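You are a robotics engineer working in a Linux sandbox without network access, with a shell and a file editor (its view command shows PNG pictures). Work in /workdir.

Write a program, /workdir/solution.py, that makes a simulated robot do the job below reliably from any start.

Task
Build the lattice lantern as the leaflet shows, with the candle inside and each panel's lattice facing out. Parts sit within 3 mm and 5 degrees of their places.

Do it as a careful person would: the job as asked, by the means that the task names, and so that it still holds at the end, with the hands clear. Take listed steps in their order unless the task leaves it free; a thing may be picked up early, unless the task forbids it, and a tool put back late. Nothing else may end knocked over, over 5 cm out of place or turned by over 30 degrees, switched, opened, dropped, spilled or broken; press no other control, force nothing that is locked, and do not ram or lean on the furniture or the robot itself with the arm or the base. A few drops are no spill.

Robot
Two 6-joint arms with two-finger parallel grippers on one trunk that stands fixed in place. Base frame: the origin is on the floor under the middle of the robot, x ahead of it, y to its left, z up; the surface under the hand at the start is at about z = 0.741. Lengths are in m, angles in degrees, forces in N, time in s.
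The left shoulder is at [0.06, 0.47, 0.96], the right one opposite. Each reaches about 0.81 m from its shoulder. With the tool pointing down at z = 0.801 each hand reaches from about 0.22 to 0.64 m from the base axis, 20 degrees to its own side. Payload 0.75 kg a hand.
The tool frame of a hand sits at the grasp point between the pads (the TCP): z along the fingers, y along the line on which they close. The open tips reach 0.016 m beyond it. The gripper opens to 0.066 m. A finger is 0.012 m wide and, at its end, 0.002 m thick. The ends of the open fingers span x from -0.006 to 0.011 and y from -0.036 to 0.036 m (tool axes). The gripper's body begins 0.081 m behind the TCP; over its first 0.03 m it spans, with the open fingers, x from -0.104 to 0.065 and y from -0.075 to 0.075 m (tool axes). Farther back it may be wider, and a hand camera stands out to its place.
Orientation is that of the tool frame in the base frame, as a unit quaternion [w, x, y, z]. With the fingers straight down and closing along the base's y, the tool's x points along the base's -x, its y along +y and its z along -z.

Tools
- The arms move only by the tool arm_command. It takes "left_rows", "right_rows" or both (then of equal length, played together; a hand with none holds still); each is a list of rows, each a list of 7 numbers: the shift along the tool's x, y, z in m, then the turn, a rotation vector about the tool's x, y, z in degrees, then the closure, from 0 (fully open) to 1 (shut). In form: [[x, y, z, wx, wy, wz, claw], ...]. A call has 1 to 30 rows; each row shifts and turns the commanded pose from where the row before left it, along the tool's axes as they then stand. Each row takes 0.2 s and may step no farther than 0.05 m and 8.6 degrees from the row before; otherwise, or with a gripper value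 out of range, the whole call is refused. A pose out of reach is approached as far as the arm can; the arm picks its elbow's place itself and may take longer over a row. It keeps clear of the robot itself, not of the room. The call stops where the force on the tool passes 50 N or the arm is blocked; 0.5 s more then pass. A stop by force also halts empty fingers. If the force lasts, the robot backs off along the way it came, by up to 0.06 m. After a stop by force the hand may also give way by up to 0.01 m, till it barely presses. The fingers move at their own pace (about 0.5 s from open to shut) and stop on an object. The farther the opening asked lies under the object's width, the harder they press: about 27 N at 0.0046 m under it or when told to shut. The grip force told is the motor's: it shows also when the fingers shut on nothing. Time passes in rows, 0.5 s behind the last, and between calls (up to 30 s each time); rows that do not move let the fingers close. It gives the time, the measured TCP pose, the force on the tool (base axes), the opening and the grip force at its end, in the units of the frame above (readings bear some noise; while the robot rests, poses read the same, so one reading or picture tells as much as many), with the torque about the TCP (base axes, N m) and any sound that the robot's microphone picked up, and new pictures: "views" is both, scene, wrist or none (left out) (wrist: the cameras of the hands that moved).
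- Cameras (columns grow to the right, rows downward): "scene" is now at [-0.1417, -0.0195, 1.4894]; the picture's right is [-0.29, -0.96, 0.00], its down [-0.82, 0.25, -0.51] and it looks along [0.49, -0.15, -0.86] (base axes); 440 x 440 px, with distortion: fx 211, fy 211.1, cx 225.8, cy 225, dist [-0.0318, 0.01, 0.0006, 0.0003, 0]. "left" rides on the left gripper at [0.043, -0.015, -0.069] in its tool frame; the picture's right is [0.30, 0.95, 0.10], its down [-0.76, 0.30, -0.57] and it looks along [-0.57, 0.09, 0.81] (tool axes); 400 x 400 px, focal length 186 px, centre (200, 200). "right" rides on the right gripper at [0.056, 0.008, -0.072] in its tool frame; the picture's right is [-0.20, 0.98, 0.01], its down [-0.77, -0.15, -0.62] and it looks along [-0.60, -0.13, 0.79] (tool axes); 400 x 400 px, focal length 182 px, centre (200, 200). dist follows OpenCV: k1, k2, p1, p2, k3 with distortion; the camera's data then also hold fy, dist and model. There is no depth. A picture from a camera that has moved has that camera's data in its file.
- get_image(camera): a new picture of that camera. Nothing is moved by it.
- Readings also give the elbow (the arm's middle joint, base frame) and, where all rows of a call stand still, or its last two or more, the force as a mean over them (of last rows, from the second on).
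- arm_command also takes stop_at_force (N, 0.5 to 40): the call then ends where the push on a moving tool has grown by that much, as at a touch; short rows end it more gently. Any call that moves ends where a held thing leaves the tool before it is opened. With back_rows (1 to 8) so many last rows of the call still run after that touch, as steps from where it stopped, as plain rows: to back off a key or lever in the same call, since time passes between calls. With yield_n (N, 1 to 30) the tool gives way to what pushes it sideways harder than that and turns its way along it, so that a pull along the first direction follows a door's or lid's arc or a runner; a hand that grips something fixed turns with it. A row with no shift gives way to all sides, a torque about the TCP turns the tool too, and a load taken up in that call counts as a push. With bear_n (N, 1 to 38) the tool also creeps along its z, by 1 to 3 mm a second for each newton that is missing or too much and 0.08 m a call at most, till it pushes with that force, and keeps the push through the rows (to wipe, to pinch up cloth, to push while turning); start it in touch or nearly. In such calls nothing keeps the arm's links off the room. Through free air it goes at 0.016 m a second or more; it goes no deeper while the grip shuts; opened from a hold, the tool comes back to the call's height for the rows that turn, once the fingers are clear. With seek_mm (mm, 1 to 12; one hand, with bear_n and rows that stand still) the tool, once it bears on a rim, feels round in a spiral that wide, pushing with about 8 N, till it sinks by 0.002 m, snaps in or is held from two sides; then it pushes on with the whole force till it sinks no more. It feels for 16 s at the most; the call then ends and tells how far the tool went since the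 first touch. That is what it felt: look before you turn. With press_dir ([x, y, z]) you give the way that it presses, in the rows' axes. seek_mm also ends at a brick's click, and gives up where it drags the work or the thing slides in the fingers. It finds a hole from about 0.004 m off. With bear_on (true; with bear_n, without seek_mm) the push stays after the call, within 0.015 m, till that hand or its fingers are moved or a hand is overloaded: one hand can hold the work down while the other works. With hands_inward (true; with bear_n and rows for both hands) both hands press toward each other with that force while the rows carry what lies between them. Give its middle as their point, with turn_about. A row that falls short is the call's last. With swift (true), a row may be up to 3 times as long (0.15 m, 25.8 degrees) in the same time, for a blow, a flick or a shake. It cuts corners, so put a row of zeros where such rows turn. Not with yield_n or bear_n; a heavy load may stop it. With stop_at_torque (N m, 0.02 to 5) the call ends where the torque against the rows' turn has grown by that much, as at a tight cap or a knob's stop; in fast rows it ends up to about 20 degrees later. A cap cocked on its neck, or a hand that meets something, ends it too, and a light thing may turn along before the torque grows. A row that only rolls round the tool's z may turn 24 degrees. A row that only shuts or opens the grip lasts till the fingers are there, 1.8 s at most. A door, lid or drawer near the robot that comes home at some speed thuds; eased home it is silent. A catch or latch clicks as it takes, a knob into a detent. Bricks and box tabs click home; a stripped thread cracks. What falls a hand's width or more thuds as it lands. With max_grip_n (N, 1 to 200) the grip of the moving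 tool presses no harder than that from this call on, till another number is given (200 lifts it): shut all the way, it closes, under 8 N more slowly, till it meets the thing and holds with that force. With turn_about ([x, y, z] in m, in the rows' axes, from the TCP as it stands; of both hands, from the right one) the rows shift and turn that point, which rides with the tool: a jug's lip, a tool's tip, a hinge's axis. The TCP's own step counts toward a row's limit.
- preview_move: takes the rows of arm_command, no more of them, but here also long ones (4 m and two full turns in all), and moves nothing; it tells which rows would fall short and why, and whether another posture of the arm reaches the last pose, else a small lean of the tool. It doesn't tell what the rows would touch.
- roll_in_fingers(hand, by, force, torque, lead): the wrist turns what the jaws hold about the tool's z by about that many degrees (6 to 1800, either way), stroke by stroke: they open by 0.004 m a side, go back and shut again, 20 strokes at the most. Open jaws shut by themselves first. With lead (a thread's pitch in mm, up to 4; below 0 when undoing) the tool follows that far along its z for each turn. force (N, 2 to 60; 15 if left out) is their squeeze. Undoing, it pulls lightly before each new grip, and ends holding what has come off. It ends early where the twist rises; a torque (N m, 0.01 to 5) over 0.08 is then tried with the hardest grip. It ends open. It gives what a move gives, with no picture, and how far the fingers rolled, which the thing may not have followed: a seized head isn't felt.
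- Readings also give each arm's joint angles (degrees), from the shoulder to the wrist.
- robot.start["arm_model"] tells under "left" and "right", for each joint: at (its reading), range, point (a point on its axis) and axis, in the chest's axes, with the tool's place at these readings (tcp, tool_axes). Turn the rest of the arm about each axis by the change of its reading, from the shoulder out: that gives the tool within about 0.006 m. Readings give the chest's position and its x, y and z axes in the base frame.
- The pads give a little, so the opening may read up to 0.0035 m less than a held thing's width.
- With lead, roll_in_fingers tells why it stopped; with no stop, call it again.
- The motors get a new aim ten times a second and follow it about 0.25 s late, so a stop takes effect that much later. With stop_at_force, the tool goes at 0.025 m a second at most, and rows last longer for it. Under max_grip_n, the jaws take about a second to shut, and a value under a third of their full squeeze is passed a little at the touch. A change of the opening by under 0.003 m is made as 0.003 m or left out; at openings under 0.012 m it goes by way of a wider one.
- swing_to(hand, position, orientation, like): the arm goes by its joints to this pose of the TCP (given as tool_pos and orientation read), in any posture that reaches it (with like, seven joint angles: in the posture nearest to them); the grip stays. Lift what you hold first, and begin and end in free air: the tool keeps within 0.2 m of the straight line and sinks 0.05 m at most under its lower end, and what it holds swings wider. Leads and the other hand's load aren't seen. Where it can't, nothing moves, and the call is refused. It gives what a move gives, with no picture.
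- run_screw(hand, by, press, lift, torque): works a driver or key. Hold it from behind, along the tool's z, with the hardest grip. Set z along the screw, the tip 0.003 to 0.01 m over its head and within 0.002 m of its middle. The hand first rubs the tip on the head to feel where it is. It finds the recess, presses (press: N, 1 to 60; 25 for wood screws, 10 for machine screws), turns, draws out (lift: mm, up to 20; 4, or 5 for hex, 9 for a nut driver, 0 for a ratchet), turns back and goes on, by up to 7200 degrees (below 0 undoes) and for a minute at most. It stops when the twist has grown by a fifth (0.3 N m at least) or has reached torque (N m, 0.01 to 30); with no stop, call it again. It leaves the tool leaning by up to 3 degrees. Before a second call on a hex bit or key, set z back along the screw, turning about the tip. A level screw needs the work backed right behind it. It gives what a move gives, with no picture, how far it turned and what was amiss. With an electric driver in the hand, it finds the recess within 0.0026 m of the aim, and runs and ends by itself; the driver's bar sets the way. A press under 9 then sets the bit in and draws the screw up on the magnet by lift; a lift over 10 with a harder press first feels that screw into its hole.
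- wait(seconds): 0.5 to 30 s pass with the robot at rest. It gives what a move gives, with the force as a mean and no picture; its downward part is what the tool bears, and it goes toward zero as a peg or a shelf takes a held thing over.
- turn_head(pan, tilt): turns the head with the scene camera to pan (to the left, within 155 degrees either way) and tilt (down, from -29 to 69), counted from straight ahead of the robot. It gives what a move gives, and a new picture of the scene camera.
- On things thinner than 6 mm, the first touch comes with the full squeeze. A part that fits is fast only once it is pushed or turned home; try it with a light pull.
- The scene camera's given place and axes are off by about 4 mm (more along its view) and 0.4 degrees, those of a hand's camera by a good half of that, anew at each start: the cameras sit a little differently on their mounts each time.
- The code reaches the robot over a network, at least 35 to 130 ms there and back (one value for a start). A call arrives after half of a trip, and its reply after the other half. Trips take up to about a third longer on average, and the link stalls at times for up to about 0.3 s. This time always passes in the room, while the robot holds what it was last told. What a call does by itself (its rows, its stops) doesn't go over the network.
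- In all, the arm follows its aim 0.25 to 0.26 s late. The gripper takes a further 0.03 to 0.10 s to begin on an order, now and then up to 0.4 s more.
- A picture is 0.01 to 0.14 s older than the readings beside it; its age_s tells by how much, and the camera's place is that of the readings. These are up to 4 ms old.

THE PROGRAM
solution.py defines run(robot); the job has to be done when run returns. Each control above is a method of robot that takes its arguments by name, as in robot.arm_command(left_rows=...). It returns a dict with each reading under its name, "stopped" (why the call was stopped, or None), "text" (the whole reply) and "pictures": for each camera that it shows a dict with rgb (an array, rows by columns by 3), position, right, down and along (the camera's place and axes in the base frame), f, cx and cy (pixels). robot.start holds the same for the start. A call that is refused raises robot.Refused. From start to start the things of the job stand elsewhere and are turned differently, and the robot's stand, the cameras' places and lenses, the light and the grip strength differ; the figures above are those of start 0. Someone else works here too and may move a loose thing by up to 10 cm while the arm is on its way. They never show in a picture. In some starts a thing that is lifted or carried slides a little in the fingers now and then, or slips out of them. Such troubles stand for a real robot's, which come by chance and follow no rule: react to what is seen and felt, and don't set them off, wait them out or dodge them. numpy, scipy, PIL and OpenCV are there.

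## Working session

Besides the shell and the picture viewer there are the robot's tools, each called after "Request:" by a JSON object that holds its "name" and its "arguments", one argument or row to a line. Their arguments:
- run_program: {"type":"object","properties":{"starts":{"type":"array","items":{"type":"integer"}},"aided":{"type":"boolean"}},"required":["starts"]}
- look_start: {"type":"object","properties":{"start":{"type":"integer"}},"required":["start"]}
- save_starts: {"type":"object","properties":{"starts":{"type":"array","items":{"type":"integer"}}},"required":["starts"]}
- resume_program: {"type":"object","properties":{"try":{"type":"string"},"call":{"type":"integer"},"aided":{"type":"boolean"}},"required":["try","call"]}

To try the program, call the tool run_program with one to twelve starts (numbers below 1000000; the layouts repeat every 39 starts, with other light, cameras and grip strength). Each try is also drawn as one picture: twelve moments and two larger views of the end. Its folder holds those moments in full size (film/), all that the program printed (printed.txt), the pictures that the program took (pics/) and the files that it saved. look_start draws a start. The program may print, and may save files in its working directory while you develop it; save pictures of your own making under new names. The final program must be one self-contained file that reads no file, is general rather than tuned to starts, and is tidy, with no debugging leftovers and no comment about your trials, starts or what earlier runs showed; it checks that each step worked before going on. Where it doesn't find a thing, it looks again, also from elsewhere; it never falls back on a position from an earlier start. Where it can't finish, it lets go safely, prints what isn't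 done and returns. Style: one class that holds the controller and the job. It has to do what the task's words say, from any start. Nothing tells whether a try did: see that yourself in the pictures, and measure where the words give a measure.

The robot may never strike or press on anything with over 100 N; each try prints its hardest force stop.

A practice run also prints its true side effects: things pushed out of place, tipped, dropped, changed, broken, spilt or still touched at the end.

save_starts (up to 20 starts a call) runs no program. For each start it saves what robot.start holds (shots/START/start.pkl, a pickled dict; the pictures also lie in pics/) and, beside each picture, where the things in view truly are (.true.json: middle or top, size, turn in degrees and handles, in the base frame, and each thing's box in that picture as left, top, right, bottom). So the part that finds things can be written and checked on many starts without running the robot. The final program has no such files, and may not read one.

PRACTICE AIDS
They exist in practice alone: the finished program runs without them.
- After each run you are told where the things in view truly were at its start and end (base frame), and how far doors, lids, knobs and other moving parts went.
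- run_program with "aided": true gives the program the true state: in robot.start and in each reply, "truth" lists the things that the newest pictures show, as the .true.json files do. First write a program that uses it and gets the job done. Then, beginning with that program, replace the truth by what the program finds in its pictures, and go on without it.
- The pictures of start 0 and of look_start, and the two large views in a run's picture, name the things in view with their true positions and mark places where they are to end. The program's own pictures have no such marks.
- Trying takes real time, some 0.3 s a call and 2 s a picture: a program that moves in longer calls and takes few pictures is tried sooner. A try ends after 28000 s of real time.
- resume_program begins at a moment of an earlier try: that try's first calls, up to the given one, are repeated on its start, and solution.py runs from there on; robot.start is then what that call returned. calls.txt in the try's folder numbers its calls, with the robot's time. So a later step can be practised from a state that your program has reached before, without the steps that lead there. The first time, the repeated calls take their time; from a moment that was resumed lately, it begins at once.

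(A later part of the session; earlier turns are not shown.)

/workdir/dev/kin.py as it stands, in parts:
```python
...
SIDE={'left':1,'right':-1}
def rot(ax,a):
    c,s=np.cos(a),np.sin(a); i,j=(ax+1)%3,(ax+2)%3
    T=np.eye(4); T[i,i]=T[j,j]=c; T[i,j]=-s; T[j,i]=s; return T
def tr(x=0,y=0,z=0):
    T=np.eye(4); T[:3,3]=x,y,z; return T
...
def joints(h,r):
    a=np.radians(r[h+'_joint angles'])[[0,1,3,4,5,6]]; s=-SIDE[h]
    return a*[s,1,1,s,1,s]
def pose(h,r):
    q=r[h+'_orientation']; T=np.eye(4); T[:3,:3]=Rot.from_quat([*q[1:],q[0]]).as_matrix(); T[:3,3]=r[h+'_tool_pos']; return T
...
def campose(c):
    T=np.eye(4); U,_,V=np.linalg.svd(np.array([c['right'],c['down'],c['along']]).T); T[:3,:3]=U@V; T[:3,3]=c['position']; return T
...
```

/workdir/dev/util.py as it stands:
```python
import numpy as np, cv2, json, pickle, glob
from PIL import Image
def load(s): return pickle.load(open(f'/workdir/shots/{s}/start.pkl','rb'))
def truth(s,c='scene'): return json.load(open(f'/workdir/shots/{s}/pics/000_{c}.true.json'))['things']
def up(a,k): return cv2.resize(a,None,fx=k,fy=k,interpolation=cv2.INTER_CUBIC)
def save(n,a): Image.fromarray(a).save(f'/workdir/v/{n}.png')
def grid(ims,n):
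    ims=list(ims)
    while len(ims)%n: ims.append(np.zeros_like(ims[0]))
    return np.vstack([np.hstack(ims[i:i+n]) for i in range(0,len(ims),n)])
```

View /workdir/v/a.png

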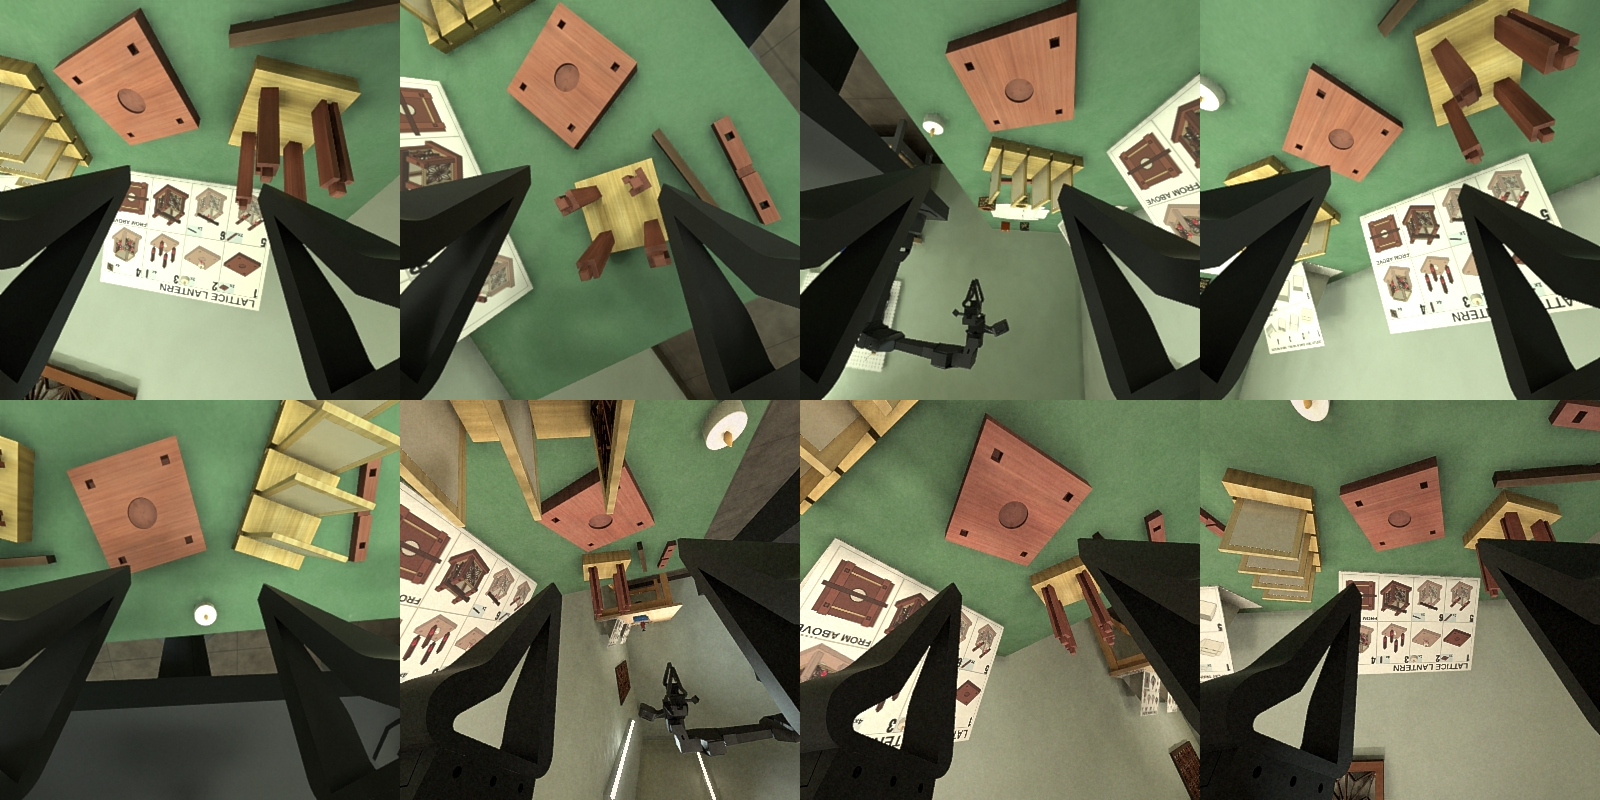

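```bash
cd /workdir/dev; cat > t1.py <<'E'
from util import *
from kin import *
ims=[]
for run in ['006_start6','006_start8']:
    L=pickle.load(open(f'../runs/{run}/log.pkl','rb'))
    for i in (18,50,130-16):
        ims.append(cv2.resize(L[i][2]['pictures'][L[i][0]]['rgb'][{18:110,50:0,114:50}[i]:,{18:150,50:230,114:10}[i]:][:130,:130],None,fx=4,fy=4,interpolation=cv2.INTER_NEAREST))
save('a',grid(ims,3))
# nominal sizes
R={}
for s in range(39):
    t=truth(s); n={x['name']:x for x in t}
    k=(n['lantern base']['size'][0]+n['panel holder']['size'][1]+n['dark handle bar']['size'][0]+n['top rail']['size'][0])/(.148+.22+.168+.156) if 'dark handle bar' in n and 'panel holder' in n else None
    if not k: continue
    z=n['lantern base']['foot_top_z'][0]
    R.setdefault('k',[]).append([k,z])
    for x in t: R.setdefault(x['name'],[]).append(np.array([*x['size'],x['foot_top_z'][0]-z,x['foot_top_z'][1]-z])/k*1000)
    if 'post holder' in n:
        H=n['post holder']; 
        for x in t:
            if x['name']=='grooved post': R.setdefault('pp',[]).append([*np.abs((rot(2,-np.radians(H['yaw']))[:3,:3]@(np.array(x['centre'])-H['centre']))[:2])/k*1000,(x['yaw']-H['yaw']+45)%90-45,x['tilt']])
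    H=n['panel holder']
    for x in t:
        if x['name']=='lattice panel':
            p=np.abs((rot(2,-np.radians(H['yaw']))[:3,:3]@(np.array(x['centre'])-H['centre']))[:2])/k*1000
            R.setdefault('pa%d'%(p[1]>50),[]).append([*p,(x['yaw']-H['yaw']+45)%90-45,x['tilt']])
np.set_printoptions(precision=2,suppress=True,linewidth=200)
for k,v in R.items(): print(k,np.mean(v,0),np.min(v,0),np.max(v,0))
print(set(x['tilt'] for s in range(39) for x in truth(s)))
E
python3 t1.py
```

```text
k [0.99 0.74] [0.92 0.73] [1.08 0.75]
lantern base [148.03 148.03  21.99   0.    22.07] [147.61 147.61  21.49   0.    21.34] [148.52 148.52  22.53   0.    22.88]
grooved post [ 20.08  20.08 134.1   16.08 150.1 ] [ 19.58  19.58 133.32  15.49 149.06] [ 20.54  20.54 134.56  16.93 150.83]
lattice panel [ 92.83   6.06 109.    10.05 119.06] [ 92.2    5.55 108.41   9.28 118.27] [ 93.34   6.49 109.48  10.94 119.77]
battery candle [37.99 37.99 37.99 -0.02 38.07] [37.49 37.49 37.49 -0.93 37.1 ] [38.44 38.44 38.44  0.   38.9 ]
top rail [155.93  20.08  13.98   0.03  14.11] [155.54  19.58  13.49  -0.93  13.43] [156.45  20.54  14.46   1.06  15.02]
dark handle bar [168.04  11.96  21.99   0.03  22.07] [167.45  11.52  21.49  -0.93  21.34] [168.56  12.45  22.53   1.07  22.88]
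panel holder [110.06 220.    27.94  -0.02  28.07] [109.42 219.32  27.51  -0.93  27.22] [110.57 220.68  28.44   0.    28.97]
post holder [120.04 120.04  27.92   0.    28.09] [119.55 119.55  27.51   0.    27.22] [120.49 120.49  28.37   0.    28.83]
leaflet [424.73 194.73 268.24   0.   268.33] [384.01 176.41 242.69   0.   242.69] [477.68 218.58 301.75   0.   301.75]
pp [35.   35.   -0.08  0.  ] [ 33.89  33.8  -14.     0.  ] [36.08 35.99 14.    0.  ]
pa1 [ 0.51 83.99  0.03  0.  ] [ 0.   83.02  0.    0.  ] [ 1.34 85.    1.    0.  ]
pa0 [ 0.38 28.01  0.    0.  ] [ 0.   27.13 -1.    0.  ] [ 0.96 28.93  1.    0.  ]
candleholder [55.22 55.22 46.31  0.   50.82] [47.4  47.4  42.66  0.   42.66] [59.82 59.82 51.3   0.   60.27]
{0, 90}
```

View /workdir/v/a.png

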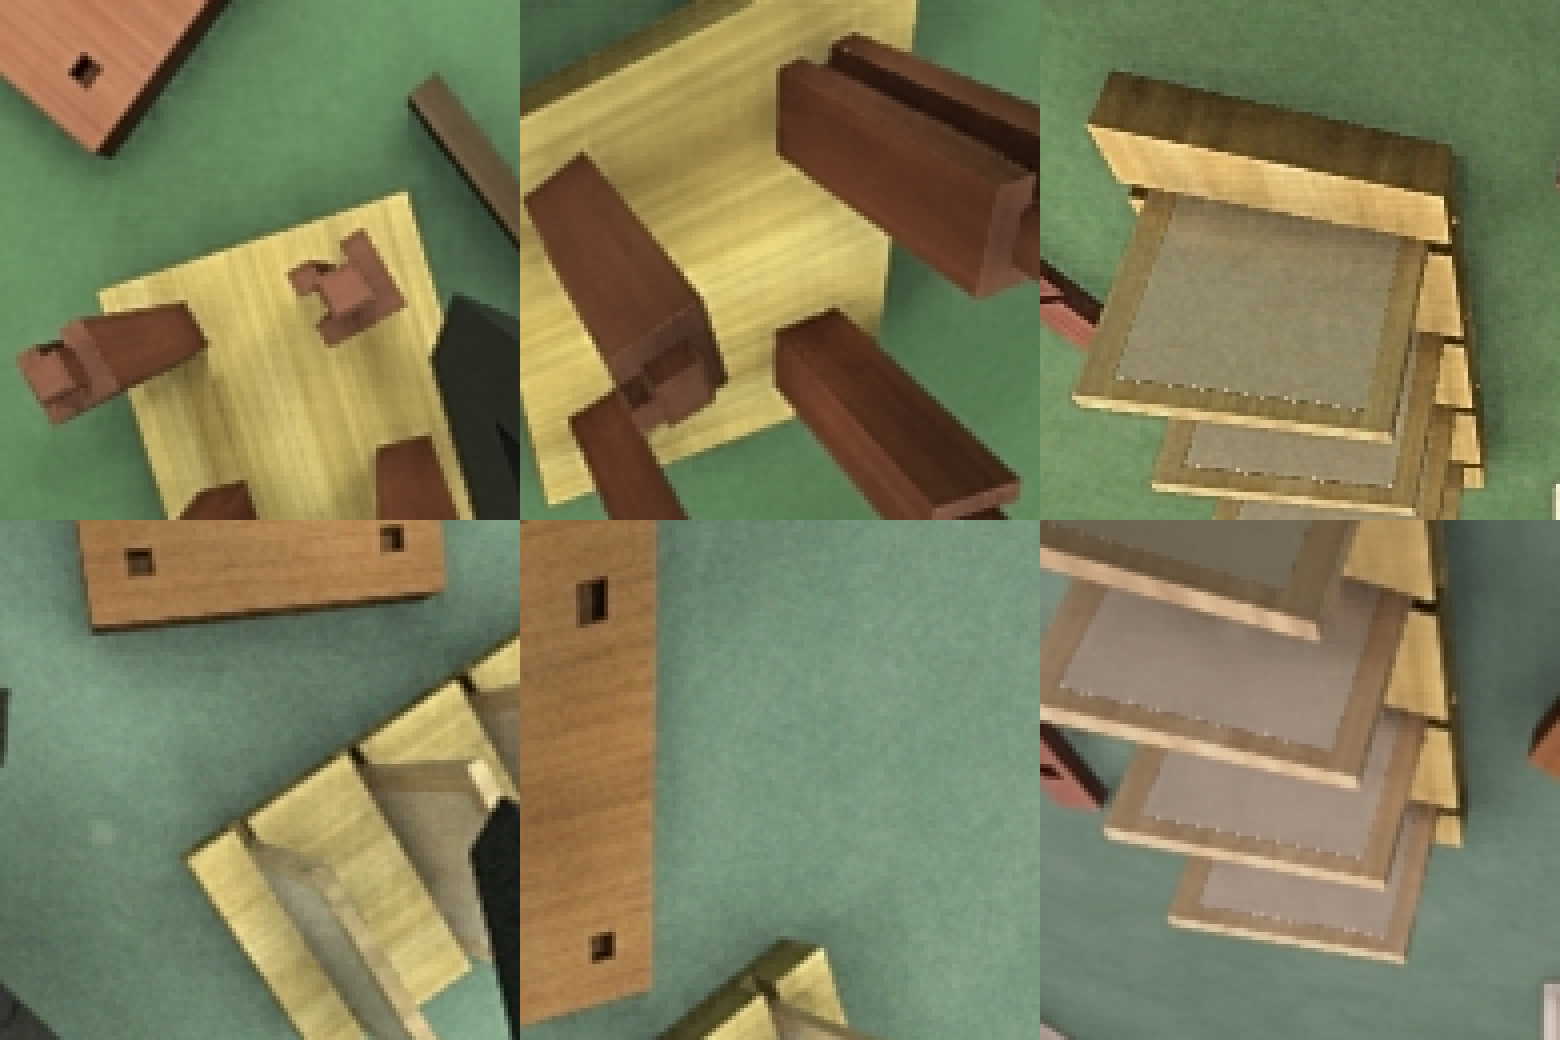

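```bash
cd /workdir/dev; cat > vis.py <<'E'
import numpy as np, cv2, itertools
from types import SimpleNamespace as NS
from kin import *
cv2.setNumThreads(1)
def box(x,y,z0,z1,cx=0,cy=0): return [[cx-x/2,cy-y/2,z0],[cx+x/2,cy+y/2,z1]]
def carve(solids,cuts=(),rings=()):
    solids,cuts=np.array(solids,float),np.array(cuts,float).reshape(-1,2,3)
    grid=[np.unique(np.concatenate([solids,cuts])[:,:,a]) for a in range(3)]
    mid=np.stack(np.meshgrid(*[(g[1:]+g[:-1])/2 for g in grid],indexing='ij'),-1)[...,None,:]
    inside=lambda b:((mid>b[:,0])&(mid<b[:,1])).all(-1).any(-1)
    full=inside(solids)&~inside(cuts)
    S=[];eid=0;I=np.eye(3)
    for a in range(3):
        b,c=(a+1)%3,(a+2)%3; F=np.pad(full.transpose(a,b,c),((0,0),(1,1),(1,1)))
        for j,k,u,v in itertools.product(range(len(grid[b])),range(len(grid[c])),(0,1),(0,1)):
            on=(F[:,j:j+2,k:k+2].sum((1,2))==1)&F[:,j+u,k+v]
            ends=np.flatnonzero(np.diff(np.r_[0,on,0]))
            for lo,hi in grid[a][ends].reshape(-1,2):
                n=int((hi-lo-1)/2)
                for i in range(n):
                    S.append([*(I[a]*((lo+hi)/2+2*i-n+1)+I[b]*grid[b][j]+I[c]*grid[c][k]),*I[a],*I[b]*(1-2*u),*I[c]*(1-2*v),eid,i-n//2])
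                eid+=1
    for r,z,side,up in rings:
        for i,t in enumerate(np.arange(60)*np.pi/30):
            d=np.array([np.cos(t),np.sin(t),0]); S.append([*(r*d+z*I[2]),-d[1],d[0],0,*side*d,*up*I[2],eid+i//15,i])
        eid+=4
    boxes=[];left=full.copy()
    while left.any():
        lo=np.argwhere(left)[0];hi=lo+1
        for a in (2,1,0):
            while hi[a]<full.shape[a] and full[tuple(map(slice,lo,hi+I[a].astype(int)))].all(): hi[a]+=1
        left[tuple(map(slice,lo,hi))]=False
        boxes.append([[g[i] for g,i in zip(grid,e)] for e in (lo,hi)])
    S=np.array(S)
    return NS(p=S[:,:3]/1000,t=S[:,3:6],n1=S[:,6:9],n2=S[:,9:12],edge=S[:,12].astype(int),k=S[:,13].astype(int),boxes=np.array(boxes)/1000)
C4=[(1,1),(-1,1),(-1,-1),(1,-1)]
def shapes(hp=52,hw=11,rr=20.5,gw=7.5,gd=5,tw=10,sw=7.5):
  return {'lantern base':carve([box(148,148,-11,11)],[box(hw,hw,-2,11,hp*a,hp*b) for a,b in C4],[(rr,11,-1,1)]),
'grooved post':carve([box(20,20,-55,55),box(tw,tw,-67,66)],[box(gd,gw,-55,55,10-gd/2,0),box(gw,gd,-55,55,0,10-gd/2)]),
'lattice panel':carve([box(93,6,-54.5,54.5)]),
'top rail':carve([box(156,20,-7,7)],[box(hw,hw,-7,7,hp),box(hw,hw,-7,7,-hp),box(13,20,1,7)]),
'dark handle bar':carve([box(168,12,-11,11)]),
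'post holder':carve([box(120,120,-14,14)]),
'panel holder':carve([box(110,220,-14,14)],[box(110,sw,-4,14,0,y) for y in(-84,-28,28,84)])}
SH=shapes()
def proj(cam,p): return p[...,:2]/p[...,2:]*cam['f']+[cam['cx']-.5,cam['cy']-.5]
def app(T,p): return p@T[:3,:3].T+T[:3,3]
def hidden(P,eye,T,boxes):
    Ti=np.linalg.inv(T); p=app(Ti,P); d=app(Ti,eye)-p; d=1/np.where(np.abs(d)<1e-9,1e-9,d)
    def hit(p,d,b):
        a=(b[:,0]+1e-4-p[:,None])*d[:,None]; c=(b[:,1]-1e-4-p[:,None])*d[:,None]
        return (np.maximum(np.minimum(a,c).max(-1),0)<np.minimum(np.maximum(a,c).min(-1),1)).any(1)
    m=hit(p,d,np.array([[boxes[:,0].min(0),boxes[:,1].max(0)]]))
    m[m]=hit(p[m],d[m],boxes); return m
def samples(cam,C,objs,s,mask):
    out=[];Ci=np.linalg.inv(C);eye=C[:3,3]
    for i,o in enumerate(objs):
        sh=SH[o.name]; e=app(np.linalg.inv(o.T),eye)-sh.p*s
        M=Ci@o.T; p=app(M,sh.p*s); m=(np.maximum((e*sh.n1).sum(1),(e*sh.n2).sum(1))>0)&(p[:,2]>.02)
        u=proj(cam,p); t=proj(cam,p+.002*sh.t@M[:3,:3].T)-u; l=np.linalg.norm(t,axis=1)+1e-9
        m&=(u>5).all(1)&(u<394).all(1)&(sh.k%np.ceil(3/l)==0)&(l>.25)
        j=np.flatnonzero(m); j=j[~mask[u[j,1].round().astype(int),u[j,0].round().astype(int)]]
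        out.append((np.full(len(j),i),j,app(o.T,sh.p[j]*s),u[j],t[j]/l[j,None],sh.edge[j]+1000*i))
    out=[np.concatenate(x) for x in zip(*out)]
    m=np.ones(len(out[0]),bool)
    for o in objs: m[m]=~hidden(out[2][m],eye,o.T,SH[o.name].boxes*s)
    r=NS(**dict(zip(['obj','j','P','u','t','edge'],[x[m] for x in out]))); r.n=np.c_[-r.t[:,1],r.t[:,0]]; return r
def peaks(img,S,rng):
    k=np.arange(-2*rng-2,2*rng+3)/2
    g=(S.u[:,None]+k[:,None]*S.n[:,None]).astype(np.float32)
    pr=sum(cv2.remap(img,g+(a*S.t[:,None]).astype(np.float32),None,cv2.INTER_CUBIC,borderMode=cv2.BORDER_REPLICATE) for a in(-1,0,1))/3
    d=pr[:,2:]-pr[:,:-2]; lum=d.mean(-1,keepdims=True); mag=np.sqrt(lum[...,0]**2+2*((d-lum)**2).sum(-1))
    a,b,c=mag[:,:-2],mag[:,1:-1],mag[:,2:]; pk=(b>a)&(b>=c)&(b>5)
    off=k[2:-2]+.25*(a-c)/np.minimum(a-2*b+c,-1e-6)
    return np.where(pk,off,99),np.where(pk,b,0)
def twist(x):
    T=np.eye(4); T[:3,:3]=Rot.from_rotvec(x[3:]).as_matrix(); T[:3,3]=x[:3]; return T
def coarse(img,cam,C,S,rng=24):
    g=cv2.GaussianBlur(img,(0,0),1.2); f=np.dstack([(g[...,0]-g[...,1])/(g.sum(-1)+30),(g[...,1]-g[...,2])/(g.sum(-1)+30)])
    gx,gy=cv2.Sobel(f,-1,1,0),cv2.Sobel(f,-1,0,1); xx,yy,xy=(gx*gx).sum(-1),(gy*gy).sum(-1),(gx*gy).sum(-1)
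    E=cv2.GaussianBlur(np.dstack([xx-yy,2*xy])/(xx+yy+.02)[...,None],(0,0),1.)
    best=(-9,);sel=slice(None,None,len(S.u)//400+1)
    sh=np.mgrid[-rng:rng+1:2,-rng:rng+1:2].reshape(2,-1).T; c=S.u.mean(0)
    for a in np.radians([-6,-4,-2,0,2,4,6]):
      for z in (.96,1,1.04):
        u=(S.u[sel]-c)@rot(2,a)[:2,:2].T*z+c; th=2*(np.arctan2(S.n[sel,1],S.n[sel,0])+a)
        v=cv2.remap(E,(sh[:,None]+u).astype(np.float32),None,cv2.INTER_LINEAR); sc=v[...,0]@np.cos(th)+v[...,1]@np.sin(th)
        i=sc.argmax()
        if sc[i]>best[0]: best=(sc[i],u+sh[i])
    from scipy.optimize import least_squares
    x=least_squares(lambda x:np.r_[(proj(cam,app(np.linalg.inv(C@twist(x)),S.P[sel]))-best[1]).ravel()/20,x[:3]/.008,x[3:]/.06],np.zeros(6)).x
    return C@twist(x)
def fitcam(img,cam,C,objs,s,mask,stages=((8,3),(4,1.5),(2,.6))):
    for rng,sig in stages:
        S=samples(cam,C,objs,s,mask); off,st=peaks(img,S,rng)
        for it in range(5):
            p=app(np.linalg.inv(C),S.P); cur=((proj(cam,p)-S.u)*S.n).sum(1)
            r=off-cur[:,None]; w=st/(st+15)*np.exp(-.5*(r/sig/1.5)**2); i=w.argmax(1); a=np.arange(len(i)); r=r[a,i]; w=w[a,i]
            g=np.c_[S.n,-(S.n*p[:,:2]).sum(1)/p[:,2]]*cam['f']/p[:,2:]
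            J=-np.c_[g,np.cross(p,g)]; cnt=np.bincount(S.edge)[S.edge]; W=w/(.3**2+cnt*.2**2/2)
            H=J.T@(J*W[:,None]); x=np.linalg.solve(H+np.diag([1e5]*3+[3e3]*3),J.T@(W*r)); C=C@twist(x)
    S.m=S.u+off[a,i][:,None]*S.n; S.w=w; S.r=r; S.W=W
    return C,S,H
def overlay(rgb,S,k=3):
    im=cv2.resize(rgb,None,fx=k,fy=k,interpolation=cv2.INTER_CUBIC)
    for u,w in zip(S.u,getattr(S,'w',np.ones(len(S.u)))): cv2.circle(im,tuple(((u+.5)*k-.5).round().astype(int).tolist()),1,(0,255,255) if w>.2 else (255,0,255),-1)
    return im
E
cat > t2.py <<'E'
import os; os.environ['OMP_NUM_THREADS']='1'
from util import *
from vis import *
import sys,time
np.set_printoptions(precision=2,suppress=True,linewidth=200)
run=sys.argv[1]
L=pickle.load(open(f'../runs/{run}/log.pkl','rb'))
t=L[1][2]['truth']; n={x['name']:x for x in t}
s=(n['lantern base']['size'][0]+n['panel holder']['size'][1]+n['dark handle bar']['size'][0]+n['top rail']['size'][0])/(.148+.22+.168+.156)
objs=[NS(name=x['name'],T=tr(*x['centre'])@rot(2,np.radians(x['yaw']))) for x in t if x['name'] in SH]
out=[];t0=time.time();ims=[]
for h in SIDE:
    R=[(q,r) for hh,q,r in L if hh==h]
    mask=np.percentile([r['pictures'][h]['rgb'].max(-1) for q,r in R],75,axis=0)<75; mask=cv2.dilate(mask.astype(np.uint8),np.ones((9,9),np.uint8))>0
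    for i,(q,r) in enumerate(R):
        cam=r['pictures'][h]; img=cam['rgb'].astype(np.float32); C0=campose(cam)
        C=coarse(img,cam,C0,samples(cam,C0,objs,s,mask))
        C,S,H=fitcam(img,cam,C,objs,s,mask)
        T=pose(h,r); D=np.linalg.inv(T)@C@np.linalg.inv(C0)@T
        if i%8==0: print(h,i,np.degrees(q).round(),D[:3,3]*1000,Rot.from_matrix(D[:3,:3]).as_rotvec(degrees=True),len(S.w),(S.w>.2).mean().round(2),np.sqrt(np.average(S.r**2,weights=S.w)).round(2))
        if i==16: ims.append(overlay(cam['rgb'],S,2))
        out.append(NS(h=h,qc=q,q=joints(h,r),T=T,C0=C0,C=C,S=S,H=H,cam={k:v for k,v in cam.items() if k!='rgb'},F=r[h+'_force'],M=r[h+'_wrist_torque']))
print(time.time()-t0); save('a',np.hstack(ims))
pickle.dump((objs,s,out),open(run+'.pkl','wb'))
E
python3 -c "
from util import *
print(set(x['name'] for s in range(39) for x in truth(s) if x['tilt']))"; timeout 500 python3 t2.py 006_start8 >/dev/null & timeout 500 python3 t2.py 006_start6; wait
```

```text
{'candleholder'}Traceback (most recent call last):
  File "/workdir/dev/t2.py", line 9, in <module>
    s=(n['lantern base']['size'][0]+n['panel holder']['size'][1]+n['dark handle bar']['size'][0]+n['top rail']['size'][0])/(.148+.22+.168+.156)
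                                    ~^^^^^^^^^^^^^^^^
KeyError: 'panel holder'
Traceback (most recent call last):
  File "/workdir/dev/t2.py", line 9, in <module>
    s=(n['lantern base']['size'][0]+n['panel holder']['size'][1]+n['dark handle bar']['size'][0]+n['top rail']['size'][0])/(.148+.22+.168+.156)
                                    ~^^^^^^^^^^^^^^^^
KeyError: 'panel holder'
```

View /workdir/v/a.png

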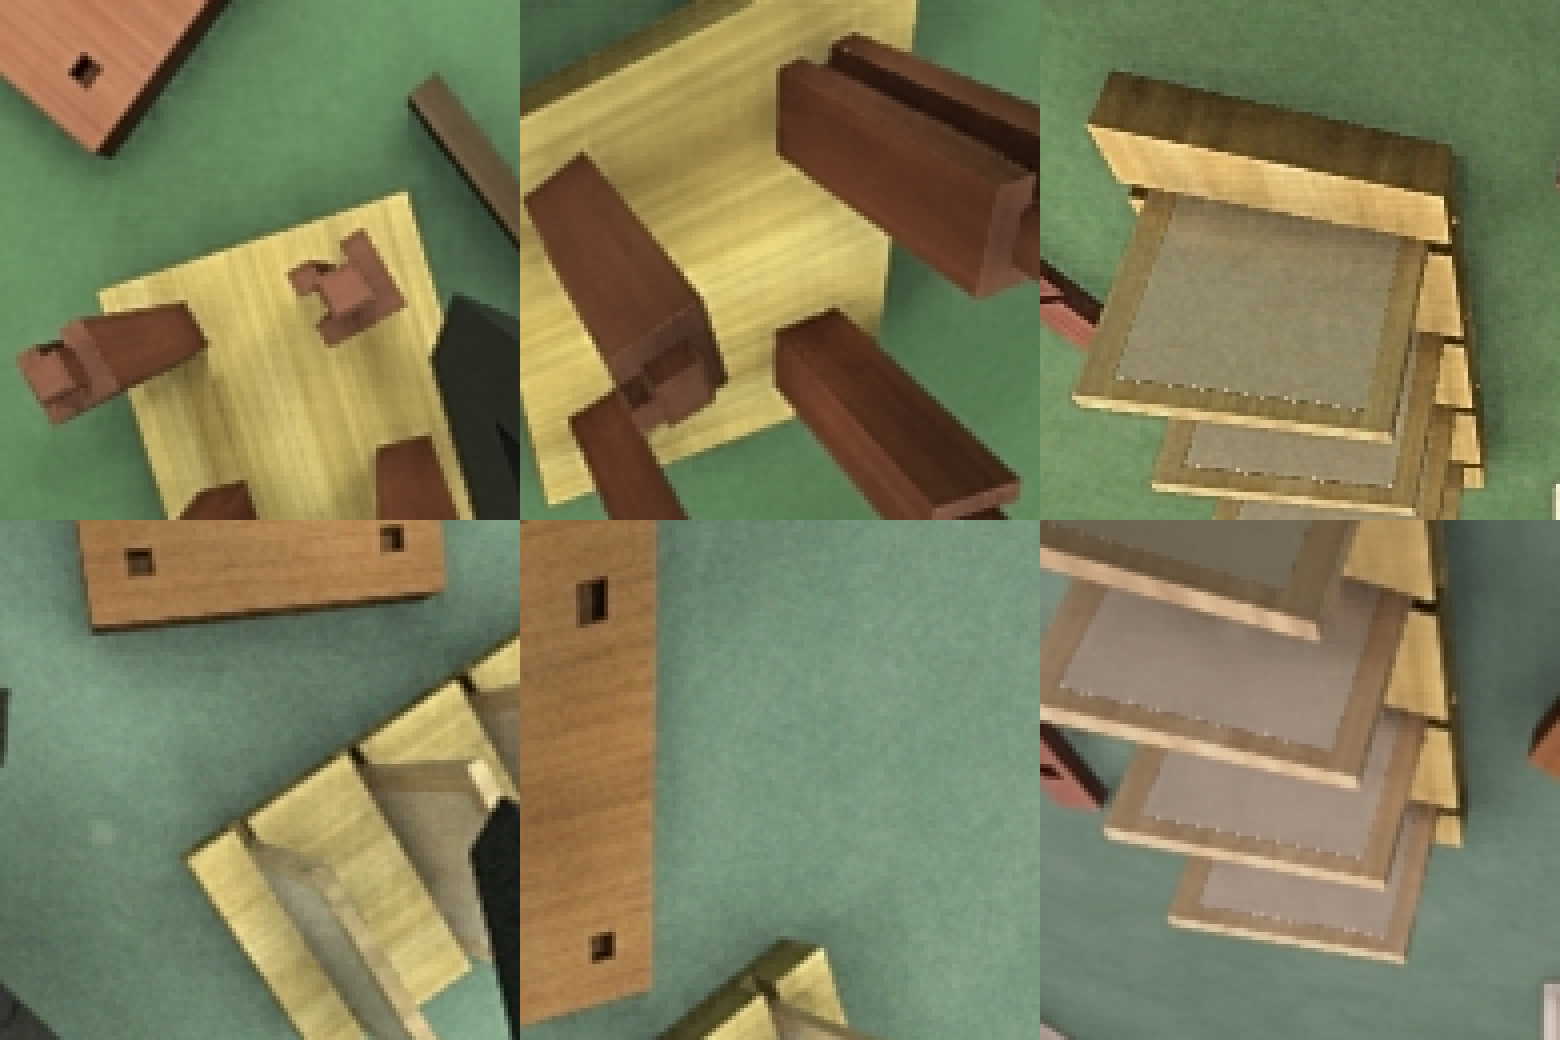

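```bash
cd /workdir/dev; rm -f ../v/*.png; sed -i "s/t=L\[1\]\[2\]\['truth'\]/t=L[0][2]['truth']/" t2.py;  timeout 500 python3 t2.py 006_start8 >/dev/null & timeout 500 python3 t2.py 006_start6; wait
```

```text
Traceback (most recent call last):
  File "/workdir/dev/t2.py", line 14, in <module>
    mask=np.percentile([r['pictures'][h]['rgb'].max(-1) for q,r in R],75,axis=0)<75; mask=cv2.dilate(mask.astype(np.uint8),np.ones((9,9),np.uint8))>0
                        ~~~~~~~~~~~~~^^^
KeyError: 'left'
Traceback (most recent call last):
  File "/workdir/dev/t2.py", line 14, in <module>
    mask=np.percentile([r['pictures'][h]['rgb'].max(-1) for q,r in R],75,axis=0)<75; mask=cv2.dilate(mask.astype(np.uint8),np.ones((9,9),np.uint8))>0
                        ~~~~~~~~~~~~~^^^
KeyError: 'left'
```

View /workdir/v/a.png

```text
The path /workdir/v/a.png does not exist. Please provide a valid path.
```

```bash
cd /workdir/dev; sed -i "s/in L if hh==h\]/in L if hh==h and h in r['pictures']]/" t2.py;  timeout 500 python3 t2.py 006_start8 >/dev/null & timeout 500 python3 t2.py 006_start6; wait
```

```text
left 0 [-48.  -5. 120.  23.  35. -45.] [3.45 5.43 1.17] [-0.    1.58 -3.36] 1155 0.97 0.36
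left 8 [-55.  30.  71.  14.  57.  99.] [ 4.17 -5.88  2.39] [ 0.49 -2.3  -2.36] 629 0.99 0.3
left 16 [-19.  16.  87. -28.  72. -55.] [ 1.82 -3.78 -6.28] [ 1.94  2.53 -1.58] 728 0.98 0.32
left 24 [-51.  13.  80.   5.  80. -97.] [1.18 2.01 0.11] [-1.18  3.   -1.39] 744 0.97 0.33
left 32 [-23.  16.  89. -37.  67.  91.] [-1.76  3.3  -8.04] [-0.45 -3.02 -1.66] 518 0.98 0.27
left 40 [-28.  -9. 119. -13.  48. 156.] [ 2.58 -0.34 -1.84] [-2.01 -0.99 -2.89] 939 0.99 0.34
left 48 [-42.   5.  96.   9.  60.   2.] [4.1  1.11 0.43] [ 2.5   0.68 -2.45] 788 0.97 0.41
left 56 [-64.  22.  79.  28.  80. -61.] [5.41 3.93 5.24] [ 0.34  3.37 -1.31] 885 0.95 0.37
left 64 [-59.  42.  33.  14.  89. 129.] [-0.73 -4.35  3.49] [-1.23 -2.62 -0.72] 818 0.99 0.35
right 0 [40. 12. 88. 26. 67. 71.] [ 0.49 -0.07  0.55] [ 0.52 -1.25 -1.18] 658 0.97 0.25
right 8 [ 17.  22.  85.  42.  62. -80.] [ 2.13  1.05 -0.91] [ 0.18  0.73 -1.2 ] 897 0.98 0.33
right 16 [ 21.  18.  79.  38.  82. -75.] [ 1.96  0.96 -0.93] [ 0.36  0.94 -0.91] 884 0.97 0.36
right 24 [ 77.  30.  56. -20.  70.  39.] [2.19 1.55 0.73] [ 1.15 -0.62 -1.63] 809 0.96 0.35
right 32 [ 67.  23.  69. -11.  63.   9.] [1.86 0.51 0.54] [ 1.08 -0.04 -1.6 ] 713 0.96 0.32
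right 40 [ 44.  27.  63.  10.  68. -66.] [ 1.06  0.26 -1.13] [ 0.31  1.1  -1.33] 669 0.99 0.29
right 48 [  26.    6.  120.   61.   49. -124.] [ 2.11  3.01 -0.64] [-0.29  0.77 -1.43] 544 0.99 0.32
right 56 [  40.    3.  101.   15.   58. -131.] [ 0.8   0.72 -1.21] [-0.85  0.76 -1.36] 730 0.98 0.32
right 64 [ 41.  26.  67.  32.  65. -33.] [ 1.63  0.07 -0.18] [ 0.92  0.76 -1.22] 655 0.98 0.26
12.578860998153687
```

View /workdir/v/a.png

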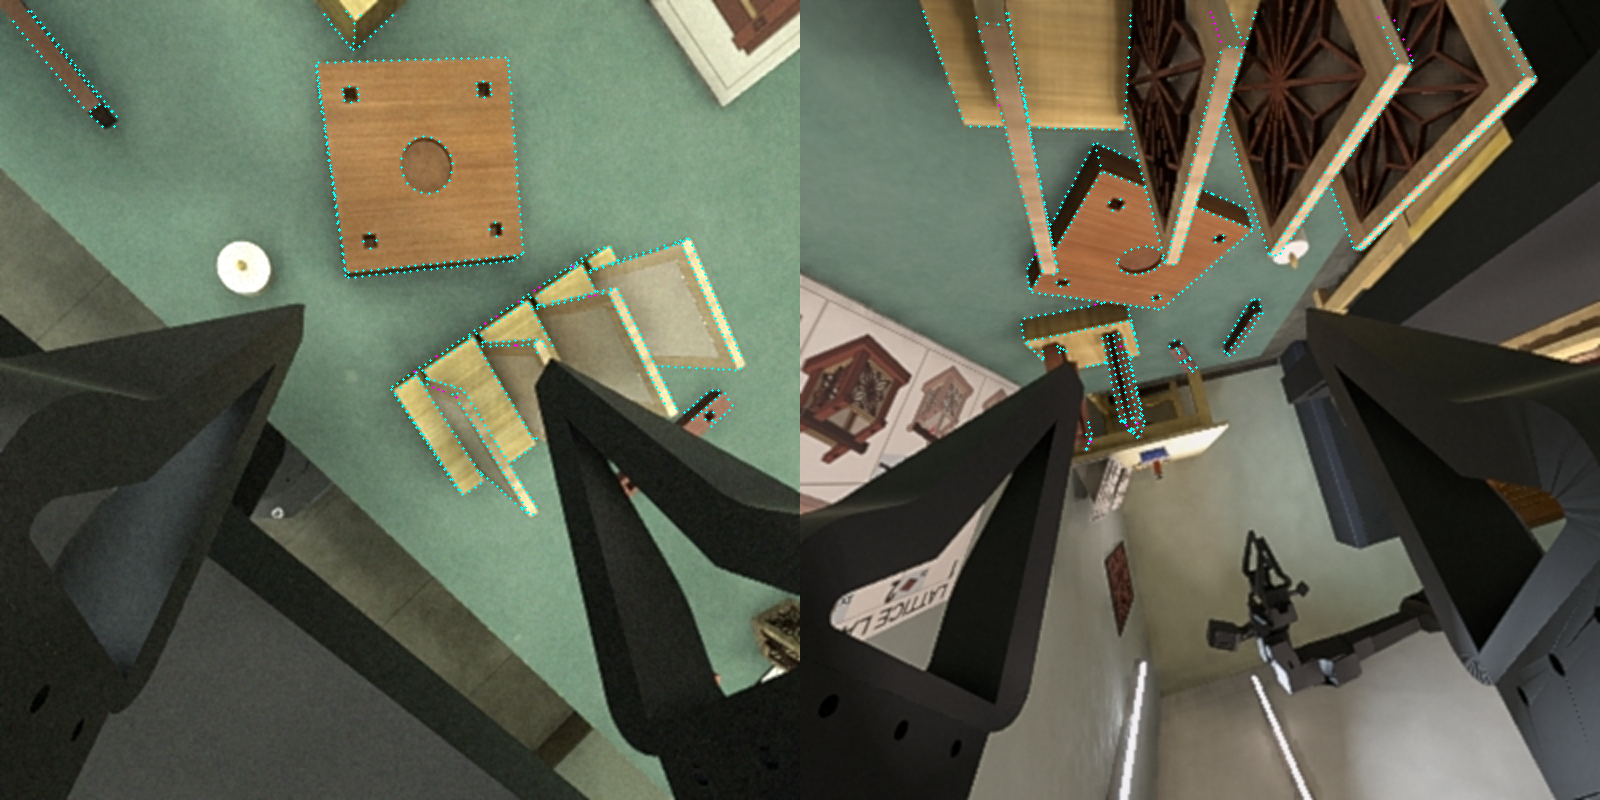

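```bash
cd /workdir/dev; cat > t3.py <<'E'
import os; os.environ['OMP_NUM_THREADS']='1'
from util import *
from vis import *
import sys,time
np.set_printoptions(precision=2,suppress=True,linewidth=200)
run=sys.argv[1]
L=pickle.load(open(f'../runs/{run}/log.pkl','rb'))
objs,s,out=pickle.load(open(run+'.pkl','rb'))
R=[r['pictures'][h]['rgb'] for h in SIDE for hh,q,r in L if hh==h and h in r['pictures']]
masks={}
for h in SIDE:
    mask=np.percentile([r.max(-1) for o,r in zip(out,R) if o.h==h],75,axis=0)<75; masks[h]=cv2.dilate(mask.astype(np.uint8),np.ones((9,9),np.uint8))>0
n=len(objs)
for it in range(4):
    N=6*n+8; H=np.zeros((N,N)); b=np.zeros(N); back=[]; stats={}
    for o,rgb in zip(out,R):
        o.C,S,o.H=fitcam(rgb.astype(np.float32),o.cam,o.C,objs,s,masks[o.h],((2,.5),)); o.S=S
        p=app(np.linalg.inv(o.C),S.P); g=np.c_[S.n,-(S.n*p[:,:2]).sum(1)/p[:,2]]*o.cam['f']/p[:,2:]
        Jc=-np.c_[g,np.cross(p,g)]; gw=g@o.C[:3,:3].T; J=np.zeros((len(p),N))
        for i,ob in enumerate(objs):
            m=S.obj==i; J[m,6*i:6*i+6]=np.c_[gw[m],np.cross(S.P[m]-ob.T[:3,3],gw[m])]
            sh=SH[ob.name]
            for e in np.unique(sh.edge[S.j[m]]):
                mm=np.flatnonzero(m)[sh.edge[S.j[m]]==e]; j=S.j[mm]; gl=gw[mm]@ob.T[:3,:3]
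                A=np.c_[(gl*sh.n1[j]).sum(1),(gl*sh.n2[j]).sum(1)]/1000
                key=[(tuple(nn.round(1)) if abs(nn).max()>.9999 and abs(sh.t[j]).max(1).min()>.9999 else 'r'+str(abs(nn[2])),round(float(nn@sh.p[j[0]])*1000,1)) for nn in (sh.n1[j[0]],sh.n2[j[0]])]
                stats.setdefault(ob.name,[]).append((key,A.T@(A*S.W[mm,None]),A.T@(S.W[mm]*S.r[mm])))
        if it==3:
            x=p[:,:2]/p[:,2:]; k=6*n+4*(o.h=='right'); rad=(x*S.n).sum(1); J[:,k:k+4]=np.c_[S.n,rad,rad*(x*x).sum(1)]
        W=S.W[:,None]; A=np.linalg.inv(Jc.T@(Jc*W)); B=Jc.T@(J*W); bc=Jc.T@(S.W*S.r)
        H+=J.T@(J*W)-B.T@A@B; b+=J.T@(S.W*S.r)-B.T@A@bc; back.append((A,B,bc))
    pr=np.r_[np.concatenate([[1e7,1e7,1e7]+([1e4]*3 if ob.name in('grooved post','lattice panel') else [1e10,1e10,1e4]) for ob in objs]),[.01]*8]
    x=np.linalg.solve(H+np.diag(pr),b)
    if it==3: print('intr',x[-8:]); break
    for i,ob in enumerate(objs):
        ob.T[:3,3]+=x[6*i:6*i+3]; ob.T[:3,:3]=Rot.from_rotvec(x[6*i+3:6*i+6]).as_matrix()@ob.T[:3,:3]
    for o,(A,B,bc) in zip(out,back): o.C=o.C@twist(A@(bc-B@x))
for name,st in stats.items():
    keys=sorted(set(k for kk,_,_ in st for k in kk),key=str); H=np.eye(len(keys))*.1; b=np.zeros(len(keys))
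    for kk,A,bb in st:
        ix=[keys.index(k) for k in kk]; H[np.ix_(ix,ix)]+=A; b[ix]+=bb
    x=np.linalg.solve(H,b); sd=np.sqrt(np.diag(np.linalg.inv(H)))
    f=lambda k:k if isinstance(k,str) else '+-'[int(sum(k)<0)]+'xyz'[int(np.abs(k).argmax())]
    print(name,' '.join(f'{f(k[0])}{k[1]}:{v/s:.2f}' for k,v,d in zip(keys,x,sd) if d<.15))
print([(ob.name[-4:],round((ob.T[2,3]-objs[0].T[2,3])/s*1000+11,1).item()) for ob in objs])
pickle.dump((objs,s,out),open(run+'b.pkl','wb'))
E
timeout 500 python3 t3.py 006_start8 > o8 & timeout 500 python3 t3.py 006_start6; wait; cat o8; python3 -c "import matplotlib"
```

```text
intr [0.13 0.13 0.25 0.08 0.17 0.22 0.24 0.02]
lantern base r0.0-20.5:0.11 r1.011.0:-0.24 -z11.0:-0.76 -y-57.5:0.25 -y46.5:0.46 -y74.0:0.04 -x-57.5:0.22 -x46.5:0.47 -x74.0:0.05 +z11.0:-0.03 +y-57.5:0.26 +y46.5:0.49 +y74.0:0.04 +x-57.5:0.22 +x46.5:0.48 +x74.0:0.09
grooved post -z55.0:-0.20 -y-3.8:0.21 -y10.0:-0.08 -y5.0:-0.07 -x-3.8:0.18 -x10.0:-0.11 -x5.0:-0.06 +z55.0:-0.11 +z66.0:-0.03 +y-3.8:0.26 +y10.0:-0.09 +y5.0:-0.01 +x-3.8:0.22 +x10.0:-0.08 +x5.0:-0.02
lattice panel -y3.0:-0.07 -x46.5:-0.13 +z54.5:-0.01 +y3.0:-0.07 +x46.5:-0.05
dark handle bar -z11.0:-1.48 -y6.0:-0.07 -x84.0:0.30 +z11.0:-0.54 +y6.0:-0.05 +x84.0:0.16
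panel holder -z14.0:-0.55 -y-31.8:0.38 -y-87.8:0.40 -y110.0:0.09 -y24.2:0.37 -y80.2:0.45 -x55.0:0.03 +z-4.0:-0.62 +z14.0:-0.09 +y-31.8:0.28 +y-87.8:0.16 +y110.0:0.10 +y24.2:0.34 +y80.2:0.39 +x55.0:0.17
post holder -z14.0:-0.29 -y60.0:0.08 -x60.0:0.33 +z14.0:-0.15 +y60.0:0.21 +x60.0:0.06
top rail -z7.0:-0.68 -y-5.5:0.37 -y10.0:-0.01 -x-57.5:0.37 -x-6.5:0.12 -x46.5:0.69 -x78.0:0.16 +z1.0:0.79 +z7.0:-0.15 +y-5.5:0.38 +y10.0:0.04 +x-57.5:0.22 +x-6.5:0.09 +x46.5:0.49 +x78.0:0.14
[('base', 11.0), ('post', 83.6), ('post', 83.3), ('post', 83.6), ('post', 83.4), ('anel', 64.4), ('anel', 64.3), ('anel', 64.2), ('anel', 64.1), ('rail', 6.8), ('rail', 7.4), (' bar', 11.6), ('lder', 13.9), ('lder', 14.1)]
intr [0.   0.09 0.11 0.05 0.14 0.16 0.03 0.01]
lantern base r0.0-20.5:0.09 r1.011.0:-0.22 -z11.0:-1.27 -y-57.5:0.35 -y46.5:0.52 -y74.0:0.10 -x-57.5:0.34 -x46.5:0.55 -x74.0:0.05 +z11.0:-0.11 +y-57.5:0.37 +y46.5:0.60 +y74.0:0.07 +x-57.5:0.51 +x46.5:0.47 +x74.0:0.01
grooved post -z55.0:-0.75 -y-3.8:0.29 -y10.0:-0.11 -y5.0:-0.07 -x-3.8:0.29 -x10.0:-0.13 -x5.0:-0.02 +z55.0:-0.09 +z66.0:-0.04 +y-3.8:0.23 +y10.0:-0.15 +y5.0:0.04 +x-3.8:0.19 +x10.0:-0.13 +x5.0:0.01
lattice panel -y3.0:-0.04 -x46.5:-0.16 +z54.5:-0.00 +y3.0:-0.04 +x46.5:-0.07
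dark handle bar -z11.0:-2.15 -y6.0:-0.04 -x84.0:0.17 +z11.0:-0.54 +y6.0:-0.06 +x84.0:0.01
panel holder -z14.0:-0.96 -y-31.8:0.37 -y-87.8:0.41 -y110.0:0.08 -y24.2:0.39 -y80.2:0.52 -x55.0:0.07 +z-4.0:-0.45 +z14.0:-0.13 +y-31.8:0.35 +y-87.8:0.30 +y110.0:0.19 +y24.2:0.36 +y80.2:0.40 +x55.0:0.22
post holder -z14.0:-0.65 -y60.0:0.06 -x60.0:0.28 +z14.0:-0.26 +y60.0:0.14 +x60.0:0.09
top rail -z7.0:-1.01 -y-5.5:0.68 -y10.0:0.07 -x-57.5:0.57 -x-6.5:-0.03 -x46.5:0.51 -x78.0:0.10 +z1.0:0.73 +z7.0:-0.30 +y-5.5:0.46 +y10.0:0.11 +x-57.5:0.53 +x-6.5:0.19 +x46.5:0.99 +x78.0:0.16
[('base', 11.0), ('post', 83.2), ('post', 83.2), ('post', 83.4), ('post', 83.1), ('anel', 64.3), ('anel', 64.3), ('anel', 64.2), ('anel', 64.1), ('rail', 6.5), ('rail', 7.7), (' bar', 11.6), ('lder', 13.9), ('lder', 14.2)]Traceback (most recent call last):
  File "<string>", line 1, in <module>
    import matplotlib
ModuleNotFoundError: No module named 'matplotlib'
```

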